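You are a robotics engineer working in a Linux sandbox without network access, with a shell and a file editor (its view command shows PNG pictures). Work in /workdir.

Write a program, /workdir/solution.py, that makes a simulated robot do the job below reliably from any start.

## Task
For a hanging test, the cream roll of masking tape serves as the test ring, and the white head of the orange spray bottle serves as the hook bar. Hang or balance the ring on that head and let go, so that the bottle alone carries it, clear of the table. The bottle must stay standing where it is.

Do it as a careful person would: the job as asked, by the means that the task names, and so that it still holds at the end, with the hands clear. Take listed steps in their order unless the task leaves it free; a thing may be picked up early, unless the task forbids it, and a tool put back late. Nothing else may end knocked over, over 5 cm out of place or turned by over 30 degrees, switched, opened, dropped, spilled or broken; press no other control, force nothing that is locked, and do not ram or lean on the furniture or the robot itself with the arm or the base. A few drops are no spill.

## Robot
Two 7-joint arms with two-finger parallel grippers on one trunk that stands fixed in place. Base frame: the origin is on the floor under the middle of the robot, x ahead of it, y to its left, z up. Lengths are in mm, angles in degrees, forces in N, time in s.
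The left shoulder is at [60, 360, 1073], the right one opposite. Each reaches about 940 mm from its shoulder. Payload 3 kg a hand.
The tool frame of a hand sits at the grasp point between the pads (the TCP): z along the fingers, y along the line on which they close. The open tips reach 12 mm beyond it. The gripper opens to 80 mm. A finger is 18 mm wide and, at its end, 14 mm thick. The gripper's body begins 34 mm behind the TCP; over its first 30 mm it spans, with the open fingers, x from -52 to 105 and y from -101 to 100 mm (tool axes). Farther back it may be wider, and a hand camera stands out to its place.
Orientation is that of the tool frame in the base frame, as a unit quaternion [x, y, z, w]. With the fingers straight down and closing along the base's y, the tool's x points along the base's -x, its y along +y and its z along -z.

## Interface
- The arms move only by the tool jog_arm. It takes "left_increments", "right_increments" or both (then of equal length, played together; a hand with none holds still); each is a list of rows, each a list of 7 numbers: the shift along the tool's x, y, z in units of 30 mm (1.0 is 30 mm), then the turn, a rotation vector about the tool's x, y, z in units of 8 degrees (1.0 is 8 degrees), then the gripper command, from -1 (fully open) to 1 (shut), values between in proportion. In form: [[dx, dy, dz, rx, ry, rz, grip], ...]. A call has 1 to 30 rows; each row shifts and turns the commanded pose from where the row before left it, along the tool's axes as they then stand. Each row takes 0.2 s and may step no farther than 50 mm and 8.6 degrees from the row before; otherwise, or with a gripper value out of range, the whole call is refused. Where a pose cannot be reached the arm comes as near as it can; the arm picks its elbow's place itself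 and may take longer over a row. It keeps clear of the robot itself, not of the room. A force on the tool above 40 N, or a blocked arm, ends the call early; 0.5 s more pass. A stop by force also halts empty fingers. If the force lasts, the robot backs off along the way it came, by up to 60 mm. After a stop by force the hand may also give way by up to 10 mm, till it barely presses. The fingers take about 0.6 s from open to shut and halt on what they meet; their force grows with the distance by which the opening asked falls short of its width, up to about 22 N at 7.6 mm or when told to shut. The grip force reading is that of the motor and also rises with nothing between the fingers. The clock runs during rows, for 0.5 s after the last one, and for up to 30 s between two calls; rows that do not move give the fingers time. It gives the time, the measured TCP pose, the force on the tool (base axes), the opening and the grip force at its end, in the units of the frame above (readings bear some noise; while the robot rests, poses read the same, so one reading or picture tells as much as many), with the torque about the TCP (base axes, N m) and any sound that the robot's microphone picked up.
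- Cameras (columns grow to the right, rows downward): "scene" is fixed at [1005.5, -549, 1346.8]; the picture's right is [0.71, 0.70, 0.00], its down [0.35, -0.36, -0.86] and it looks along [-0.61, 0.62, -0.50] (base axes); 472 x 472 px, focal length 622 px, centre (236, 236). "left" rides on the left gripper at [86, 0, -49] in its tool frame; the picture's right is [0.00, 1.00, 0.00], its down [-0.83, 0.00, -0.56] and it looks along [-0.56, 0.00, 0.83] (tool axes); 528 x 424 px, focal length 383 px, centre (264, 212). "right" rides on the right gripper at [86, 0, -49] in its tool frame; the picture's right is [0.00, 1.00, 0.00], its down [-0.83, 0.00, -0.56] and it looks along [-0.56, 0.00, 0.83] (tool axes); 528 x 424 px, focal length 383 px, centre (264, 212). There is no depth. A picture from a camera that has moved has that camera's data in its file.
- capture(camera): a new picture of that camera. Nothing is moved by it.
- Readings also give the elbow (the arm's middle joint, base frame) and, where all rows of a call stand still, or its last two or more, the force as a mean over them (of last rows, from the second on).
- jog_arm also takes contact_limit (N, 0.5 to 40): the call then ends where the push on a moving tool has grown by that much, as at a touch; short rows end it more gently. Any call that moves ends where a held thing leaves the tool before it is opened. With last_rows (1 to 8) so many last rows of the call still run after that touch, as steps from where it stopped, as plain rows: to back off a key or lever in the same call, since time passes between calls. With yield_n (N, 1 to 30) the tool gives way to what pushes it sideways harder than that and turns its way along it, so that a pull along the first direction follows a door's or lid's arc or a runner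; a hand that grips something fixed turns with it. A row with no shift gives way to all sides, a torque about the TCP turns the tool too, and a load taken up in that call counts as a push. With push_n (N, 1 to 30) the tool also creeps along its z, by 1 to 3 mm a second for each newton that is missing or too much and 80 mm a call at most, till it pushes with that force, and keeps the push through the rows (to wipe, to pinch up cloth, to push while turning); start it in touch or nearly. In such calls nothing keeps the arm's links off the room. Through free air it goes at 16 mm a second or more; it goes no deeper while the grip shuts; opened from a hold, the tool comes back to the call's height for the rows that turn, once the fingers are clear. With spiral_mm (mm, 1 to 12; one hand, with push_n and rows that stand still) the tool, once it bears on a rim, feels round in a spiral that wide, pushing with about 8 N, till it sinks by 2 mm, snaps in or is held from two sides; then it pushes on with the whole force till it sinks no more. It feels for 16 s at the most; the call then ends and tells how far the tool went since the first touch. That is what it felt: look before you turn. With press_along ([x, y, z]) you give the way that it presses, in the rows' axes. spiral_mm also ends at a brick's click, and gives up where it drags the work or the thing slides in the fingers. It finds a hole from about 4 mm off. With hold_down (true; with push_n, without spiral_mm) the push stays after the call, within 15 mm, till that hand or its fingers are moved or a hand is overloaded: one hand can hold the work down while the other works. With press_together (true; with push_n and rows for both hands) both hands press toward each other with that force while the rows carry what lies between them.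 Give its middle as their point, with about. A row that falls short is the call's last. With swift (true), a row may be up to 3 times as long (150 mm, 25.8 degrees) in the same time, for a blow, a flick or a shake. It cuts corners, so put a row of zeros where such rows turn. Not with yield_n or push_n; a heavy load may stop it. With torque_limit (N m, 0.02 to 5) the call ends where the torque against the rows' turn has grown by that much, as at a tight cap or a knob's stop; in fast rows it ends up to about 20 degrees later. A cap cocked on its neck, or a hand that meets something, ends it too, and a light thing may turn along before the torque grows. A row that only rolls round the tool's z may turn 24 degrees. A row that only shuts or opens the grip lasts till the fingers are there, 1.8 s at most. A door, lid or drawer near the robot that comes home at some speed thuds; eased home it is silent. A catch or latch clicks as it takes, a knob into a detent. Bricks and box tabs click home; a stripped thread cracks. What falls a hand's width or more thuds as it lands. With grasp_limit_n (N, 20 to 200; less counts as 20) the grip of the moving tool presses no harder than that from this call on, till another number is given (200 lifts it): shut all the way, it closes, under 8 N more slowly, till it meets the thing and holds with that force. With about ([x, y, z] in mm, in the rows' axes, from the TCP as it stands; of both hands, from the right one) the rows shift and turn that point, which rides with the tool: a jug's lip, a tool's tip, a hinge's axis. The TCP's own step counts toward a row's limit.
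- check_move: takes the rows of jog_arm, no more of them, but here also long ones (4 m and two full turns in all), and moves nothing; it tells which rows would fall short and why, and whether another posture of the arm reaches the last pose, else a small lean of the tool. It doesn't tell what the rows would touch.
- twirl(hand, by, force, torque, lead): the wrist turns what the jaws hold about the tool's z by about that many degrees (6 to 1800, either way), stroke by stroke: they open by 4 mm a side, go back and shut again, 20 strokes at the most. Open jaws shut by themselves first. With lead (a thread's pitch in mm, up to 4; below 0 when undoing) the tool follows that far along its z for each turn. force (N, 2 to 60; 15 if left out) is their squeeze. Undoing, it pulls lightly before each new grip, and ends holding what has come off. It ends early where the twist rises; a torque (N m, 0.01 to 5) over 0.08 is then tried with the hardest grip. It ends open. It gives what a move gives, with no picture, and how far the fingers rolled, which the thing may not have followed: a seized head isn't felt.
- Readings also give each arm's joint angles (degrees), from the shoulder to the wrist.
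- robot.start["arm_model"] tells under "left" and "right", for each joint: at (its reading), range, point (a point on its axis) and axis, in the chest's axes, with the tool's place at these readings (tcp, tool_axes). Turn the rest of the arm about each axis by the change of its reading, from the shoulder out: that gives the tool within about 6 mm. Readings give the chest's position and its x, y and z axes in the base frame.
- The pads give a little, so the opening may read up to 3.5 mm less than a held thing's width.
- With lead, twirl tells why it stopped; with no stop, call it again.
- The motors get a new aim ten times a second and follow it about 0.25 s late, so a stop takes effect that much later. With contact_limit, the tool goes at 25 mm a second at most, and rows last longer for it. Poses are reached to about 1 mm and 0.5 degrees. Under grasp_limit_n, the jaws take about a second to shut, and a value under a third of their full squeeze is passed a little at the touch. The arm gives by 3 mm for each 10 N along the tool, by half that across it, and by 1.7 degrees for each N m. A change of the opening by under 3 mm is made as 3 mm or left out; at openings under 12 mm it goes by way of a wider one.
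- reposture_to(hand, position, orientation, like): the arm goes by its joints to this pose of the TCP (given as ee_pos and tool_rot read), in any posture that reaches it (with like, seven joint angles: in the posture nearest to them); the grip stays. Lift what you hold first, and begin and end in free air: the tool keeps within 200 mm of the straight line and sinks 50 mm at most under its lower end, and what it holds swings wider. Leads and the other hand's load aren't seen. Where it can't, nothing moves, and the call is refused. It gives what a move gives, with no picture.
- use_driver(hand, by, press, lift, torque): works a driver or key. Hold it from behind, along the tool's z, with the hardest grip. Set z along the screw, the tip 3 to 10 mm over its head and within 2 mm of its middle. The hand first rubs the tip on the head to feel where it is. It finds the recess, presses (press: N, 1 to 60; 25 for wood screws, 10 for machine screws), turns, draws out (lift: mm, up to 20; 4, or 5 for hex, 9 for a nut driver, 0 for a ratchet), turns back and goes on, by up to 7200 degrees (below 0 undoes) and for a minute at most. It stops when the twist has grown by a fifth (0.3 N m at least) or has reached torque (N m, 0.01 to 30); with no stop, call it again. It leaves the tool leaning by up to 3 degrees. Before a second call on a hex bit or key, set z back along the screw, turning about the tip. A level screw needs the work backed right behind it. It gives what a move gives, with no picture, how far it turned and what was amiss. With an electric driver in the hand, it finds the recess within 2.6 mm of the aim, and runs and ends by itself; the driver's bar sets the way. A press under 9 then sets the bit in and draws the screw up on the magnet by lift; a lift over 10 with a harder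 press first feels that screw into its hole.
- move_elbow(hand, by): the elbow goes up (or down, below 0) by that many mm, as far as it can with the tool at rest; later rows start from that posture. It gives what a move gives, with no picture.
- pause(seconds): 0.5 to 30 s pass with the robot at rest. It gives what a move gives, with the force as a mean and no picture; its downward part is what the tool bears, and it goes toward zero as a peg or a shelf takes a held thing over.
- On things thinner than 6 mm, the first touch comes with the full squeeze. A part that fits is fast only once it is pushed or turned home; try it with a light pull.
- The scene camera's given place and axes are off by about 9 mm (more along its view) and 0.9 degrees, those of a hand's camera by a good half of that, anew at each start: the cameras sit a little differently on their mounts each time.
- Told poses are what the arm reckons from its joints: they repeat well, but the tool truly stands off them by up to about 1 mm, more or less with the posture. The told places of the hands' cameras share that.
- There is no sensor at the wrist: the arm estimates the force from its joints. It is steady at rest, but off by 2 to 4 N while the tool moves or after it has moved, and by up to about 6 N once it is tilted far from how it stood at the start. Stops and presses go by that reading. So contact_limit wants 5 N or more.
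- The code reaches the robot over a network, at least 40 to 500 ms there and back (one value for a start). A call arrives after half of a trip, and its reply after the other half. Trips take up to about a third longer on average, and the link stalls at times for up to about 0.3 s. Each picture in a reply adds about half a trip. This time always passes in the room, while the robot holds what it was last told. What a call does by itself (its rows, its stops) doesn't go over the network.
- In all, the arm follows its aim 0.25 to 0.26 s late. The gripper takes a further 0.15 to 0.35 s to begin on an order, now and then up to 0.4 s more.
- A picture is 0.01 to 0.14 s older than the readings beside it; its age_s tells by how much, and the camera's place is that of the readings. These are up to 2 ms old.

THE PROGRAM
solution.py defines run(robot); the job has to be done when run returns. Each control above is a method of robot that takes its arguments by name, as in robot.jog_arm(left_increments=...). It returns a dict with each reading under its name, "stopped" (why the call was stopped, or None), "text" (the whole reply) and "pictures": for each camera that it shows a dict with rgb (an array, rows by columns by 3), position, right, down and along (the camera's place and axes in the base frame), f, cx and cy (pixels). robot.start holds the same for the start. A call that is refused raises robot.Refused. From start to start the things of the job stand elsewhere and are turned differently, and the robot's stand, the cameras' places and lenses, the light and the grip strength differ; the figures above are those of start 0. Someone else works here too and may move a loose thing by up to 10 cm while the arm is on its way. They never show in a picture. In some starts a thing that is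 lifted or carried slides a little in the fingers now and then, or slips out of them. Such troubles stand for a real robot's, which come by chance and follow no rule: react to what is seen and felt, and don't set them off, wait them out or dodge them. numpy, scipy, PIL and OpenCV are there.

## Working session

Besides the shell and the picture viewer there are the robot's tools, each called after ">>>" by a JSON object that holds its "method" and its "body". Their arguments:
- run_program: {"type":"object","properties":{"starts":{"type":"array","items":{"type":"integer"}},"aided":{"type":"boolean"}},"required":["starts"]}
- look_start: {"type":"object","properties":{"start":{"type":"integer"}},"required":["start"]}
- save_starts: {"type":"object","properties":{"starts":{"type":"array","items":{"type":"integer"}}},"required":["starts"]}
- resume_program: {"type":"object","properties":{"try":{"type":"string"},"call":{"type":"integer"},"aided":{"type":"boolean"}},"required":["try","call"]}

Start 0 reads:
time: 0.0
left_ee_pos: [553.2, 138.6, 1158.6]
left_tool_rot: [0.0, 1.0, 0.0, 0.0]
left_wrist_force: [0.0, 0.0, 0.0]
left_wrist_torque: [0.0, 0.0, 0.0]
left_finger_gap: 79.9
left_grasp_force: 0.0
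left_joint angles: [19.2, -3.9, 4.8, 110.2, 0.3, 73.7, 23.9]
left_elbow: [114.9, 334.1, 1393.9]
right_ee_pos: [471.5, -230.3, 1133.0]
right_tool_rot: [0.0, 1.0, 0.0, 0.0]
right_wrist_force: [0.0, 0.0, 0.0]
right_wrist_torque: [0.0, 0.0, 0.0]
right_finger_gap: 79.9
right_grasp_force: 0.0
right_joint angles: [10.8, -22.7, 5.9, 133.0, 2.4, 69.6, 15.4]
right_elbow: [12.9, -359.9, 1395.9]
chest position: [-0.1, -0.1, 1072.9]
chest axes: [[1.0, 0.0, 0.0], [0.0, 1.0, 0.0], [0.0, 0.0, 1.0]]
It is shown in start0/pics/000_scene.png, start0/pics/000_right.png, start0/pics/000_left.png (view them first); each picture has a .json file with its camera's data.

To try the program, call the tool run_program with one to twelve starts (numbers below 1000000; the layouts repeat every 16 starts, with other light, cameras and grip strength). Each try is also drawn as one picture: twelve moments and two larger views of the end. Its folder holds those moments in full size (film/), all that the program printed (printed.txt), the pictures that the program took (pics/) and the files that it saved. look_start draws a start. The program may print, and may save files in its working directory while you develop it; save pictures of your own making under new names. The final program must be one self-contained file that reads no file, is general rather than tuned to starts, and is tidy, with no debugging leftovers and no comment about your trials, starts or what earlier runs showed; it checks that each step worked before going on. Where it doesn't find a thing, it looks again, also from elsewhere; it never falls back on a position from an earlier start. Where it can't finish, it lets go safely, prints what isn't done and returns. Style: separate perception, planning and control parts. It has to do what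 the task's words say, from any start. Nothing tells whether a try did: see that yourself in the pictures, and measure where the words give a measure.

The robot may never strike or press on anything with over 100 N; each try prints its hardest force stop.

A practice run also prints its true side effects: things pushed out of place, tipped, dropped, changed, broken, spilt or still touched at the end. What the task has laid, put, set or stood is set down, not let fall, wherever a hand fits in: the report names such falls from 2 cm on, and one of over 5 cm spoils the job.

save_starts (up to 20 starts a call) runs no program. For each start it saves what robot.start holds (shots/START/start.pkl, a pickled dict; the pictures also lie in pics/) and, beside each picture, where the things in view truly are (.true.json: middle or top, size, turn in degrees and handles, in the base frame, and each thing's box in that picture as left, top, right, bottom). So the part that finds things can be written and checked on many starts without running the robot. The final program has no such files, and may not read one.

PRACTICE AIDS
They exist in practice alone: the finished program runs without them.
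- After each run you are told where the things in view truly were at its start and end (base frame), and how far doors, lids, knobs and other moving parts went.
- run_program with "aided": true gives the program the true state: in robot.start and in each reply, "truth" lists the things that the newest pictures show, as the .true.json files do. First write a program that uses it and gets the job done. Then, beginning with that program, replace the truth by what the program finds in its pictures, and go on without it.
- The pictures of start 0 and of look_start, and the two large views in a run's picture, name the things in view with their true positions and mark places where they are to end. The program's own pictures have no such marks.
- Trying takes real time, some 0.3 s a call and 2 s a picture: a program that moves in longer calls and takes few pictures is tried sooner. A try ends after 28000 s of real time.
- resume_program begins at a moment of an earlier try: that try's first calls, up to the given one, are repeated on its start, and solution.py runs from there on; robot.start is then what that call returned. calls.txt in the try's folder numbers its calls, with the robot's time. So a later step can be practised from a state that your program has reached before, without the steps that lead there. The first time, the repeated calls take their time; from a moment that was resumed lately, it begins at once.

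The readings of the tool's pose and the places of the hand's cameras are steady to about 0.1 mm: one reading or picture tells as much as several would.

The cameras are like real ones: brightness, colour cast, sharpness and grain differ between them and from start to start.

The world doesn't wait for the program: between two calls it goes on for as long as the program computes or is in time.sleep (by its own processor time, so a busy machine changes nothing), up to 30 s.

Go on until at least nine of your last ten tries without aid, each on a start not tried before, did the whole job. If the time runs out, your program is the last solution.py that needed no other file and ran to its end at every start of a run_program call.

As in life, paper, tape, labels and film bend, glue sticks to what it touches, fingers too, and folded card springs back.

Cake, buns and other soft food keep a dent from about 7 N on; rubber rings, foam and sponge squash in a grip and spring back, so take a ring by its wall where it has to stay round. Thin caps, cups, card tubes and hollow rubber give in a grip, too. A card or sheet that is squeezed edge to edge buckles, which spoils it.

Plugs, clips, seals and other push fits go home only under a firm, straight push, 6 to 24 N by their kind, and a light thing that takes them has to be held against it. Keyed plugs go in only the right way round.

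```bash
cd /workdir; ls -laR . | head -50; cat start0/pics/*.json; nproc; free -g; python3 -c "import cv2, scipy, numpy; print(cv2.__version__, scipy.__version__, numpy.__version__)"; python3 --version; pip list 2>/dev/null
```

```text
.:
total 16
drwxr-xr-x  4 agent agent 4096 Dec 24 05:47 .
drwxr-xr-x 22 root  root  4096 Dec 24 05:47 ..
drwxr-xr-x  2 agent agent 4096 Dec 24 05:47 pics
drwxr-xr-x  3 agent agent 4096 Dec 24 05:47 start0

./pics:
total 8
drwxr-xr-x 2 agent agent 4096 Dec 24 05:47 .
drwxr-xr-x 4 agent agent 4096 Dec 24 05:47 ..

./start0:
total 12
drwxr-xr-x 3 agent agent 4096 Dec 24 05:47 .
drwxr-xr-x 4 agent agent 4096 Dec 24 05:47 ..
drwxr-xr-x 2 agent agent 4096 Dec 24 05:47 pics

./start0/pics:
total 904
drwxr-xr-x 2 agent agent   4096 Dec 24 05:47 .
drwxr-xr-x 3 agent agent   4096 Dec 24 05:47 ..
-rw-r--r-- 1 agent agent    192 Jan  1  1970 000_left.json
-rw-r--r-- 1 agent agent 279701 Jan  1  1970 000_left.png
-rw-r--r-- 1 agent agent    190 Jan  1  1970 000_right.json
-rw-r--r-- 1 agent agent 330172 Jan  1  1970 000_right.png
-rw-r--r-- 1 agent agent    196 Jan  1  1970 000_scene.json
-rw-r--r-- 1 agent agent 290406 Jan  1  1970 000_scene.png
{"position": [467.1, 138.6, 1207.8], "right": [0.0001, 1.0, 0.001], "down": [0.8273, -0.0006, 0.5618], "along": [0.5618, 0.0008, -0.8273], "f": 382.9, "cx": 264.0, "cy": 212.0, "age_s": 0.016}{"position": [385.6, -230.5, 1182.2], "right": [-0.0005, 1.0, 0.0008], "down": [0.827, -0.0, 0.5622], "along": [0.5622, 0.001, -0.8271], "f": 382.9, "cx": 264.0, "cy": 212.0, "age_s": 0.037}{"position": [1005.5, -549.0, 1346.8], "right": [0.7133, 0.7008, 0.0], "down": [0.3525, -0.3588, -0.8643], "along": [-0.6057, 0.6165, -0.503], "f": 621.9, "cx": 236.0, "cy": 236.0, "age_s": 0.064}2
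               total        used        free      shared  buff/cache   available
Mem:               3           0           3           0           0           3
Swap:              0           0           0
4.12.0 1.16.1 2.3.5
Python 3.13.15
```

View /workdir/start0/pics/000_scene.png

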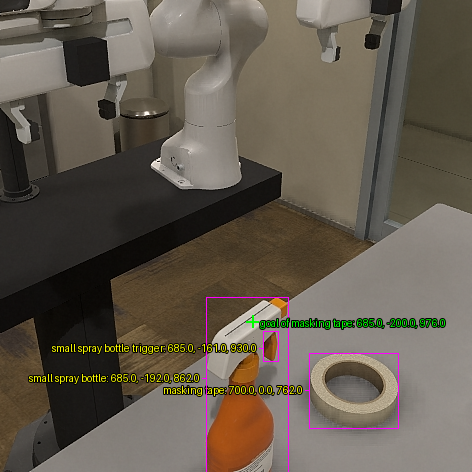

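View /workdir/start0/pics/000_right.png

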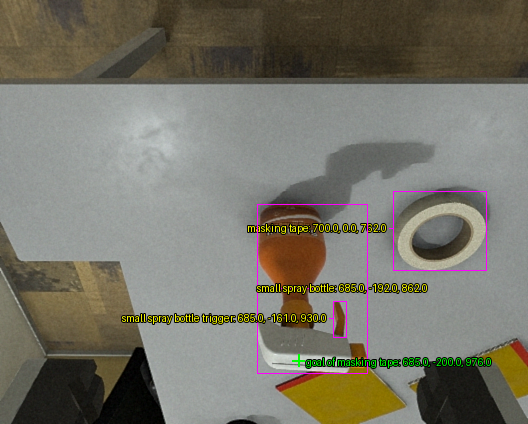

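View /workdir/start0/pics/000_left.png

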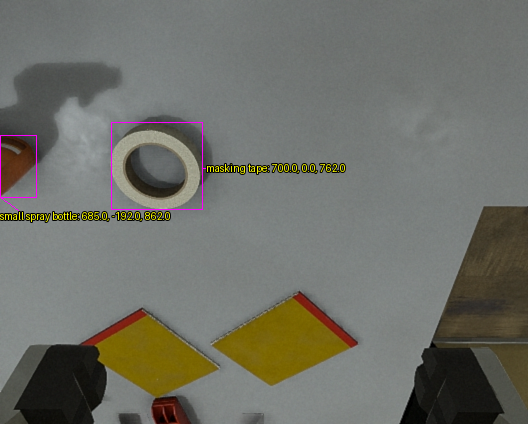

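>>> {"method": "save_starts", "body": {"starts": [0,1,2,3,4,5,6,7,8,9,10,11,12,13,14,15]}}

```text
shots/0: start.pkl, pics/000_scene.true.json, pics/000_right.true.json, pics/000_left.true.json
shots/1: start.pkl, pics/000_scene.true.json, pics/000_right.true.json, pics/000_left.true.json
shots/2: start.pkl, pics/000_scene.true.json, pics/000_right.true.json, pics/000_left.true.json
shots/3: start.pkl, pics/000_scene.true.json, pics/000_right.true.json, pics/000_left.true.json
shots/4: start.pkl, pics/000_scene.true.json, pics/000_right.true.json, pics/000_left.true.json
shots/5: start.pkl, pics/000_scene.true.json, pics/000_right.true.json, pics/000_left.true.json
shots/6: start.pkl, pics/000_scene.true.json, pics/000_right.true.json, pics/000_left.true.json
shots/7: start.pkl, pics/000_scene.true.json, pics/000_right.true.json, pics/000_left.true.json
shots/8: start.pkl, pics/000_scene.true.json, pics/000_right.true.json, pics/000_left.true.json
shots/9: start.pkl, pics/000_scene.true.json, pics/000_right.true.json, pics/000_left.true.json
shots/10: start.pkl, pics/000_scene.true.json, pics/000_right.true.json, pics/000_left.true.json
shots/11: start.pkl, pics/000_scene.true.json, pics/000_right.true.json, pics/000_left.true.json
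shots/12: start.pkl, pics/000_scene.true.json, pics/000_right.true.json, pics/000_left.true.json
shots/13: start.pkl, pics/000_scene.true.json, pics/000_right.true.json, pics/000_left.true.json
shots/14: start.pkl, pics/000_scene.true.json, pics/000_right.true.json, pics/000_left.true.json
shots/15: start.pkl, pics/000_scene.true.json, pics/000_right.true.json, pics/000_left.true.json
```

```bash
cd /workdir; ls shots/0 shots/0/pics; cat shots/0/pics/*.true.json; python3 -c "
import pickle
d=pickle.load(open('shots/0/start.pkl','rb'))
for k,v in d.items():
    if k=='pictures':
        for c,p in v.items(): print(c,{a:(b if a!='rgb' else b.shape) for a,b in p.items()})
    else: print(k,repr(v))
"
```

```text
shots/0:
pics
start.pkl

shots/0/pics:
000_left.json
000_left.png
000_left.true.json
000_right.json
000_right.png
000_right.true.json
000_scene.json
000_scene.png
000_scene.true.json
{"time_s": 0.0, "things": [{"name": "masking tape", "centre": [700.0, 0.0, 762.0], "size": [112.0, 112.0, 25.0], "yaw": -90.0, "tilt": 0, "foot_top_z": [750.0, 775.0], "box": [111, 122, 202, 209]}, {"name": "small spray bottle", "centre": [685.0, -192.0, 862.0], "size": [99.0, 52.0, 225.0], "yaw": -90.0, "tilt": 0, "foot_top_z": [750.0, 975.0], "box": [0, 135, 36, 197]}, {"name": "small spray bottle trigger", "centre": [685.0, -161.0, 930.0], "handles": [[685.0, -154.0, 925.0]], "moves": "turns", "axis": [-1.0, 0.0, 0.0], "pivot": [685.0, -165.0, 953.0], "now": -0.0, "shut_open": [0.0, 20.0]}]}{"time_s": 0.0, "things": [{"name": "masking tape", "centre": [700.0, 0.0, 762.0], "size": [112.0, 112.0, 25.0], "yaw": -90.0, "tilt": 0, "foot_top_z": [750.0, 775.0], "box": [393, 191, 486, 270]}, {"name": "small spray bottle", "centre": [685.0, -192.0, 862.0], "size": [99.0, 52.0, 225.0], "yaw":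 -90.0, "tilt": 0, "foot_top_z": [750.0, 975.0], "box": [257, 204, 367, 373]}, {"name": "small spray bottle trigger", "centre": [685.0, -161.0, 930.0], "handles": [[685.0, -154.0, 925.0]], "moves": "turns", "axis": [-1.0, 0.0, 0.0], "pivot": [685.0, -165.0, 953.0], "now": -0.0, "shut_open": [0.0, 20.0], "box": [333, 301, 346, 337]}]}{"time_s": 0.0, "things": [{"name": "masking tape", "centre": [700.0, 0.0, 762.0], "size": [112.0, 112.0, 25.0], "yaw": -90.0, "tilt": 0, "foot_top_z": [750.0, 775.0], "box": [309, 353, 398, 428]}, {"name": "small spray bottle", "centre": [685.0, -192.0, 862.0], "size": [99.0, 52.0, 225.0], "yaw": -90.0, "tilt": 0, "foot_top_z": [750.0, 975.0], "box": [206, 297, 288, 472]}, {"name": "small spray bottle trigger", "centre": [685.0, -161.0, 930.0], "handles": [[685.0, -154.0, 925.0]], "moves": "turns", "axis": [-1.0, 0.0, 0.0], "pivot": [685.0, -165.0, 953.0], "now": -0.0, "shut_open": [0.0, 20.0], "box": [263, 331, 278, 361]}]}stopped None
text 'time: 0.0\nleft_ee_pos: [553.2, 138.6, 1158.6]\nleft_tool_rot: [0.0, 1.0, 0.0, 0.0]\nleft_wrist_force: [0.0, 0.0, 0.0]\nleft_wrist_torque: [0.0, 0.0, 0.0]\nleft_finger_gap: 79.9\nleft_grasp_force: 0.0\nleft_joint angles: [19.2, -3.9, 4.8, 110.2, 0.3, 73.7, 23.9]\nleft_elbow: [114.9, 334.1, 1393.9]\nright_ee_pos: [471.5, -230.3, 1133.0]\nright_tool_rot: [0.0, 1.0, 0.0, 0.0]\nright_wrist_force: [0.0, 0.0, 0.0]\nright_wrist_torque: [0.0, 0.0, 0.0]\nright_finger_gap: 79.9\nright_grasp_force: 0.0\nright_joint angles: [10.8, -22.7, 5.9, 133.0, 2.4, 69.6, 15.4]\nright_elbow: [12.9, -359.9, 1395.9]\nchest position: [-0.1, -0.1, 1072.9]\nchest axes: [[1.0, 0.0, 0.0], [0.0, 1.0, 0.0], [0.0, 0.0, 1.0]]'
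time 0.0
left_ee_pos [553.2, 138.6, 1158.6]
left_tool_rot [0.0, 1.0, 0.0, 0.0]
left_wrist_force [0.0, 0.0, 0.0]
left_wrist_torque [0.0, 0.0, 0.0]
left_finger_gap 79.9
left_grasp_force 0.0
left_joint angles [19.2, -3.9, 4.8, 110.2, 0.3, 73.7, 23.9]
left_elbow [114.9, 334.1, 1393.9]
right_ee_pos [471.5, -230.3, 1133.0]
right_tool_rot [0.0, 1.0, 0.0, 0.0]
right_wrist_force [0.0, 0.0, 0.0]
right_wrist_torque [0.0, 0.0, 0.0]
right_finger_gap 79.9
right_grasp_force 0.0
right_joint angles [10.8, -22.7, 5.9, 133.0, 2.4, 69.6, 15.4]
right_elbow [12.9, -359.9, 1395.9]
chest position [-0.1, -0.1, 1072.9]
chest axes [[1.0, 0.0, 0.0], [0.0, 1.0, 0.0], [0.0, 0.0, 1.0]]
scene {'position': array([1005.5, -549. , 1346.8]), 'right': array([0.7133, 0.7008, 0.    ]), 'down': array([ 0.3525, -0.3588, -0.8643]), 'along': array([-0.6057,  0.6165, -0.503 ]), 'f': 621.9, 'cx': 236.0, 'cy': 236.0, 'age_s': 0.064, 'rgb': (472, 472, 3)}
right {'position': array([ 385.6, -230.5, 1182.2]), 'right': array([-5.e-04,  1.e+00,  8.e-04]), 'down': array([ 0.827 , -0.    ,  0.5622]), 'along': array([ 0.5622,  0.001 , -0.8271]), 'f': 382.9, 'cx': 264.0, 'cy': 212.0, 'age_s': 0.037, 'rgb': (424, 528, 3)}
left {'position': array([ 467.1,  138.6, 1207.8]), 'right': array([1.e-04, 1.e+00, 1.e-03]), 'down': array([ 8.273e-01, -6.000e-04,  5.618e-01]), 'along': array([ 5.618e-01,  8.000e-04, -8.273e-01]), 'f': 382.9, 'cx': 264.0, 'cy': 212.0, 'age_s': 0.016, 'rgb': (424, 528, 3)}
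arm_model {'left': {'at': [19.21, -3.93, 4.81, 110.18, 0.33, 73.75, 23.92], 'range': [[-164.0, 164.0], [-99.0, 99.0], [-164.0, 164.0], [6.0, 174.0], [-164.0, 164.0], [-33.0, 179.0], [-209.0, 119.0]], 'point': [[60.0, 360.0, 0.0], [60.0, 360.0, 0.0], [39.6, 367.1, 315.3], [114.7, 333.6, 320.9], [472.7, 174.4, 292.5], [472.7, 174.4, 292.5], [553.1, 138.7, 185.5]], 'axis': [[0.0, 0.0, -1.0], [0.329, 0.9443, 0.0], [0.0646, -0.0225, -0.9977], [0.4068, 0.9135, 0.0057], [-0.8776, 0.3891, 0.2801], [0.4054, 0.9142, 0.0002], [0.0002, -0.0003, 1.0]], 'slides': [False, False, False, False, False, False, False], 'tcp': [553.1, 138.8, 85.5], 'tool_axes': [[-1.0, -0.0001, 0.0002], [-0.0001, 1.0, 0.0003], [-0.0002, 0.0003, -1.0]]}, 'right': {'at': [10.77, -22.74, 5.9, 133.0, 2.44, 69.62, 15.35], 'range': [[-164.0, 164.0], [-99.0, 99.0], [-164.0, 164.0], [6.0, 174.0], [-164.0, 164.0], [-33.0, 179.0], [-209.0, 119.0]], 'point': [[60.0, -360.0, 0.0], [60.0, -360.0, 0.0], [-60.0, -382.8, 291.4], [12.8, -360.3, 323.2], [386.7, -254.0, 266.8], [386.7, -254.0, 266.8], [471.5, -230.6, 159.9]], 'axis': [[0.0, 0.0, 1.0], [-0.1869, 0.9824, 0.0], [-0.3797, -0.0722, 0.9223], [-0.279, 0.9595, -0.0397], [0.904, 0.2484, -0.3479], [-0.2649, 0.9643, 0.0002], [0.0003, 0.0003, -1.0]], 'slides': [False, False, False, False, False, False, False], 'tcp': [471.6, -230.6, 59.9], 'tool_axes': [[-1.0, -0.0002, -0.0003], [-0.0002, 1.0, 0.0003], [0.0003, 0.0003, -1.0]]}}
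```

```bash
cd /workdir; mkdir -p dev; cat > dev/sheet.py <<'E'
import pickle,json,sys,numpy as np
from PIL import Image,ImageDraw
S=[int(a) for a in sys.argv[2:]]
W=472+528*2
im=Image.new('RGB',(W,472*len(S)))
for i,s in enumerate(S):
    d=pickle.load(open(f'shots/{s}/start.pkl','rb'))
    x=0
    for c in ['scene','right','left']:
        p=Image.fromarray(d['pictures'][c]['rgb']); im.paste(p,(x,472*i)); x+=p.width
    ImageDraw.Draw(im).text((5,472*i+5),str(s),fill=(0,255,0))
im.save(sys.argv[1])
E
python3 dev/sheet.py dev/a.png 0 1 2 3; python3 dev/sheet.py dev/b.png 4 5 6 7;python3 dev/sheet.py dev/c.png 8 9 10 11;python3 dev/sheet.py dev/d.png 12 13 14 15
python3 - <<'E'
import pickle,json
for s in range(16):
    d=pickle.load(open(f'shots/{s}/start.pkl','rb'))
    T={}
    for c in ['scene','right','left']:
        for t in json.load(open(f'shots/{s}/pics/000_{c}.true.json'))['things']: T[t['name']]=t
    print(s,d['left_ee_pos'],d['right_ee_pos'],d['left_tool_rot'],d['right_tool_rot'],d['chest position'],d['pictures']['scene']['position'],d['pictures']['scene']['f'],d['pictures']['left']['f'])
    for n,t in T.items(): print('    ',n,t['centre'],t.get('size'),t.get('yaw'),t.get('foot_top_z'),t.get('pivot'))
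E
```

```text
0 [553.2, 138.6, 1158.6] [471.5, -230.3, 1133.0] [0.0, 1.0, 0.0, 0.0] [0.0, 1.0, 0.0, 0.0] [-0.1, -0.1, 1072.9] [1005.5 -549.  1346.8] 621.9 382.9
     masking tape [700.0, 0.0, 762.0] [112.0, 112.0, 25.0] -90.0 [750.0, 775.0] None
     small spray bottle [685.0, -192.0, 862.0] [99.0, 52.0, 225.0] -90.0 [750.0, 975.0] None
     small spray bottle trigger [685.0, -161.0, 930.0] None None None [685.0, -165.0, 953.0]
1 [635.6, 178.2, 1169.0] [578.1, -272.3, 1124.4] [0.0, 1.0, 0.0, 0.0] [0.0, 1.0, 0.0, 0.0] [-0.1, -0.1, 1072.9] [1283.4  311.7 1420.7] 541.1 382.9
     masking tape [900.0, 50.0, 762.0] [112.0, 112.0, 25.0] -90.0 [750.0, 775.0] None
     small spray bottle [885.0, -142.0, 862.0] [99.0, 52.0, 225.0] -90.0 [750.0, 975.0] None
     small spray bottle trigger [885.0, -111.0, 930.0] None None None [885.0, -115.0, 953.0]
2 [520.0, 303.4, 1130.8] [597.2, -182.5, 1163.1] [0.0, 1.0, 0.0, -0.001] [0.0, 1.0, 0.0, 0.0] [0.2, 0.0, 1072.9] [1246.8  229.4 1487.5] 548.5 382.9
     masking tape [800.0, 150.0, 762.0] [112.0, 112.0, 25.0] -90.0 [750.0, 775.0] None
     small spray bottle [785.0, -42.0, 862.0] [99.0, 52.0, 225.0] -90.0 [750.0, 975.0] None
     small spray bottle trigger [785.0, -11.0, 930.0] None None None [785.0, -15.0, 953.0]
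3 [548.8, 240.6, 1119.6] [544.8, -213.4, 1147.5] [0.0, 1.0, 0.0, 0.0] [-0.001, 1.0, -0.001, 0.0] [-0.0, 0.0, 1072.9] [ 842.8 -577.3 1468.5] 638.6 382.9
     masking tape [850.0, 100.0, 762.0] [112.0, 112.0, 25.0] -90.0 [750.0, 775.0] None
     small spray bottle [835.0, -92.0, 862.0] [99.0, 52.0, 225.0] -90.0 [750.0, 975.0] None
     small spray bottle trigger [835.0, -61.0, 930.0] None None None [835.0, -65.0, 953.0]
4 [592.6, 274.0, 1199.2] [631.0, -266.3, 1137.3] [0.001, 1.0, 0.0, 0.0] [0.0, 1.0, 0.0, 0.0] [0.1, -0.1, 1073.0] [1139.3  536.6 1903.5] 648.4 382.9
     masking tape [800.0, 150.0, 762.0] [112.0, 112.0, 25.0] -90.0 [750.0, 775.0] None
     small spray bottle [785.0, -42.0, 862.0] [99.0, 52.0, 225.0] -90.0 [750.0, 975.0] None
     small spray bottle trigger [785.0, -11.0, 930.0] None None None [785.0, -15.0, 953.0]
5 [593.2, 227.0, 1120.1] [621.6, -265.5, 1135.4] [0.0, 1.0, 0.001, -0.001] [0.0, 1.0, 0.0, 0.0] [0.0, -0.1, 1073.0] [1265.7  615.  1604. ] 648.4 382.9
     masking tape [750.0, 50.0, 762.0] [112.0, 112.0, 25.0] -90.0 [750.0, 775.0] None
     small spray bottle [735.0, -142.0, 862.0] [99.0, 52.0, 225.0] -90.0 [750.0, 975.0] None
     small spray bottle trigger [735.0, -111.0, 930.0] None None None [735.0, -115.0, 953.0]
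6 [633.8, 289.9, 1149.7] [605.3, -314.1, 1159.0] [0.0, 1.0, 0.0, 0.001] [0.0, 1.0, -0.001, -0.001] [-0.1, 0.2, 1073.0] [1252.8  245.  1417.7] 486.2 382.9
     masking tape [750.0, 100.0, 762.0] [112.0, 112.0, 25.0] -90.0 [750.0, 775.0] None
     small spray bottle [735.0, -92.0, 862.0] [99.0, 52.0, 225.0] -90.0 [750.0, 975.0] None
     small spray bottle trigger [735.0, -61.0, 930.0] None None None [735.0, -65.0, 953.0]
7 [528.8, 302.9, 1185.1] [573.2, -200.0, 1180.6] [-0.001, 1.0, 0.0, 0.0] [0.0, 1.0, -0.001, 0.0] [-0.0, 0.0, 1073.1] [ 839.5  609.1 1495.4] 503.5 382.9
     masking tape [750.0, 200.0, 762.0] [112.0, 112.0, 25.0] -90.0 [750.0, 775.0] None
     small spray bottle [735.0, 8.0, 862.0] [99.0, 52.0, 225.0] -90.0 [750.0, 975.0] None
     small spray bottle trigger [735.0, 39.0, 930.0] None None None [735.0, 35.0, 953.0]
8 [493.3, 198.8, 1167.4] [612.7, -234.1, 1220.7] [0.001, 1.0, 0.0, 0.0] [0.0, 1.0, 0.0, 0.0] [-0.2, -0.2, 1072.8] [ 778.5  515.2 1511.3] 491.1 382.9
     masking tape [750.0, 100.0, 762.0] [112.0, 112.0, 25.0] -90.0 [750.0, 775.0] None
     small spray bottle [735.0, -92.0, 862.0] [99.0, 52.0, 225.0] -90.0 [750.0, 975.0] None
     small spray bottle trigger [735.0, -61.0, 930.0] None None None [735.0, -65.0, 953.0]
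9 [494.2, 284.2, 1161.7] [589.3, -166.0, 1120.4] [0.0, 1.0, 0.0, 0.0] [0.0, 1.0, 0.0, 0.0] [-0.1, -0.0, 1073.0] [1031.4  662.2 1785.8] 648.4 382.9
     masking tape [700.0, 150.0, 762.0] [112.0, 112.0, 25.0] -90.0 [750.0, 775.0] None
     small spray bottle [685.0, -42.0, 862.0] [99.0, 52.0, 225.0] -90.0 [750.0, 975.0] None
     small spray bottle trigger [685.0, -11.0, 930.0] None None None [685.0, -15.0, 953.0]
10 [562.6, 258.2, 1216.8] [600.1, -265.0, 1186.4] [0.0, 1.0, 0.0, 0.0] [0.001, 1.0, -0.001, 0.001] [0.0, -0.2, 1072.9] [1325.1   77.6 1388.4] 538.9 382.9
     masking tape [750.0, 100.0, 762.0] [112.0, 112.0, 25.0] -90.0 [750.0, 775.0] None
     small spray bottle [735.0, -92.0, 862.0] [99.0, 52.0, 225.0] -90.0 [750.0, 975.0] None
     small spray bottle trigger [735.0, -61.0, 930.0] None None None [735.0, -65.0, 953.0]
11 [540.2, 116.4, 1215.3] [546.7, -369.5, 1192.9] [0.0, 1.0, 0.0, 0.001] [0.0, 1.0, 0.0, 0.0] [-0.1, -0.0, 1073.1] [1099.1 -711.  1414.3] 586.3 382.9
     masking tape [850.0, 0.0, 762.0] [112.0, 112.0, 25.0] -90.0 [750.0, 775.0] None
     small spray bottle [835.0, -192.0, 862.0] [99.0, 52.0, 225.0] -90.0 [750.0, 975.0] None
     small spray bottle trigger [835.0, -161.0, 930.0] None None None [835.0, -165.0, 953.0]
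12 [594.5, 211.3, 1211.7] [542.9, -258.3, 1194.0] [0.0, 1.0, 0.0, 0.0] [0.001, 1.0, 0.0, 0.0] [0.1, -0.0, 1072.9] [ 957.1  483.7 1470.4] 551.0 382.9
     masking tape [750.0, 50.0, 762.0] [112.0, 112.0, 25.0] -90.0 [750.0, 775.0] None
     small spray bottle [735.0, -142.0, 862.0] [99.0, 52.0, 225.0] -90.0 [750.0, 975.0] None
     small spray bottle trigger [735.0, -111.0, 930.0] None None None [735.0, -115.0, 953.0]
13 [519.9, 221.4, 1158.1] [641.7, -269.0, 1209.0] [0.0, 1.0, 0.0, 0.0] [-0.001, 1.0, 0.0, -0.001] [-0.1, 0.2, 1073.0] [ 796.5  380.1 1615.6] 604.7 382.9
     masking tape [700.0, 50.0, 762.0] [112.0, 112.0, 25.0] -90.0 [750.0, 775.0] None
     small spray bottle [685.0, -142.0, 862.0] [99.0, 52.0, 225.0] -90.0 [750.0, 975.0] None
     small spray bottle trigger [685.0, -111.0, 930.0] None None None [685.0, -115.0, 953.0]
14 [519.6, 160.3, 1147.7] [515.0, -217.5, 1221.8] [0.0, 1.0, 0.0, 0.0] [0.0, 1.0, 0.0, 0.0] [0.0, 0.1, 1073.1] [ 731.3 -556.  1585.3] 612.9 382.9
     masking tape [850.0, 50.0, 762.0] [112.0, 112.0, 25.0] -90.0 [750.0, 775.0] None
     small spray bottle [835.0, -142.0, 862.0] [99.0, 52.0, 225.0] -90.0 [750.0, 975.0] None
     small spray bottle trigger [835.0, -111.0, 930.0] None None None [835.0, -115.0, 953.0]
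15 [491.5, 181.6, 1165.4] [584.4, -315.8, 1134.9] [0.0, 1.0, 0.0, 0.0] [0.0, 1.0, -0.001, 0.0] [-0.1, 0.0, 1073.0] [1180.4  196.6 1396. ] 547.5 382.9
     masking tape [700.0, 50.0, 762.0] [112.0, 112.0, 25.0] -90.0 [750.0, 775.0] None
     small spray bottle [685.0, -142.0, 862.0] [99.0, 52.0, 225.0] -90.0 [750.0, 975.0] None
     small spray bottle trigger [685.0, -111.0, 930.0] None None None [685.0, -115.0, 953.0]
```

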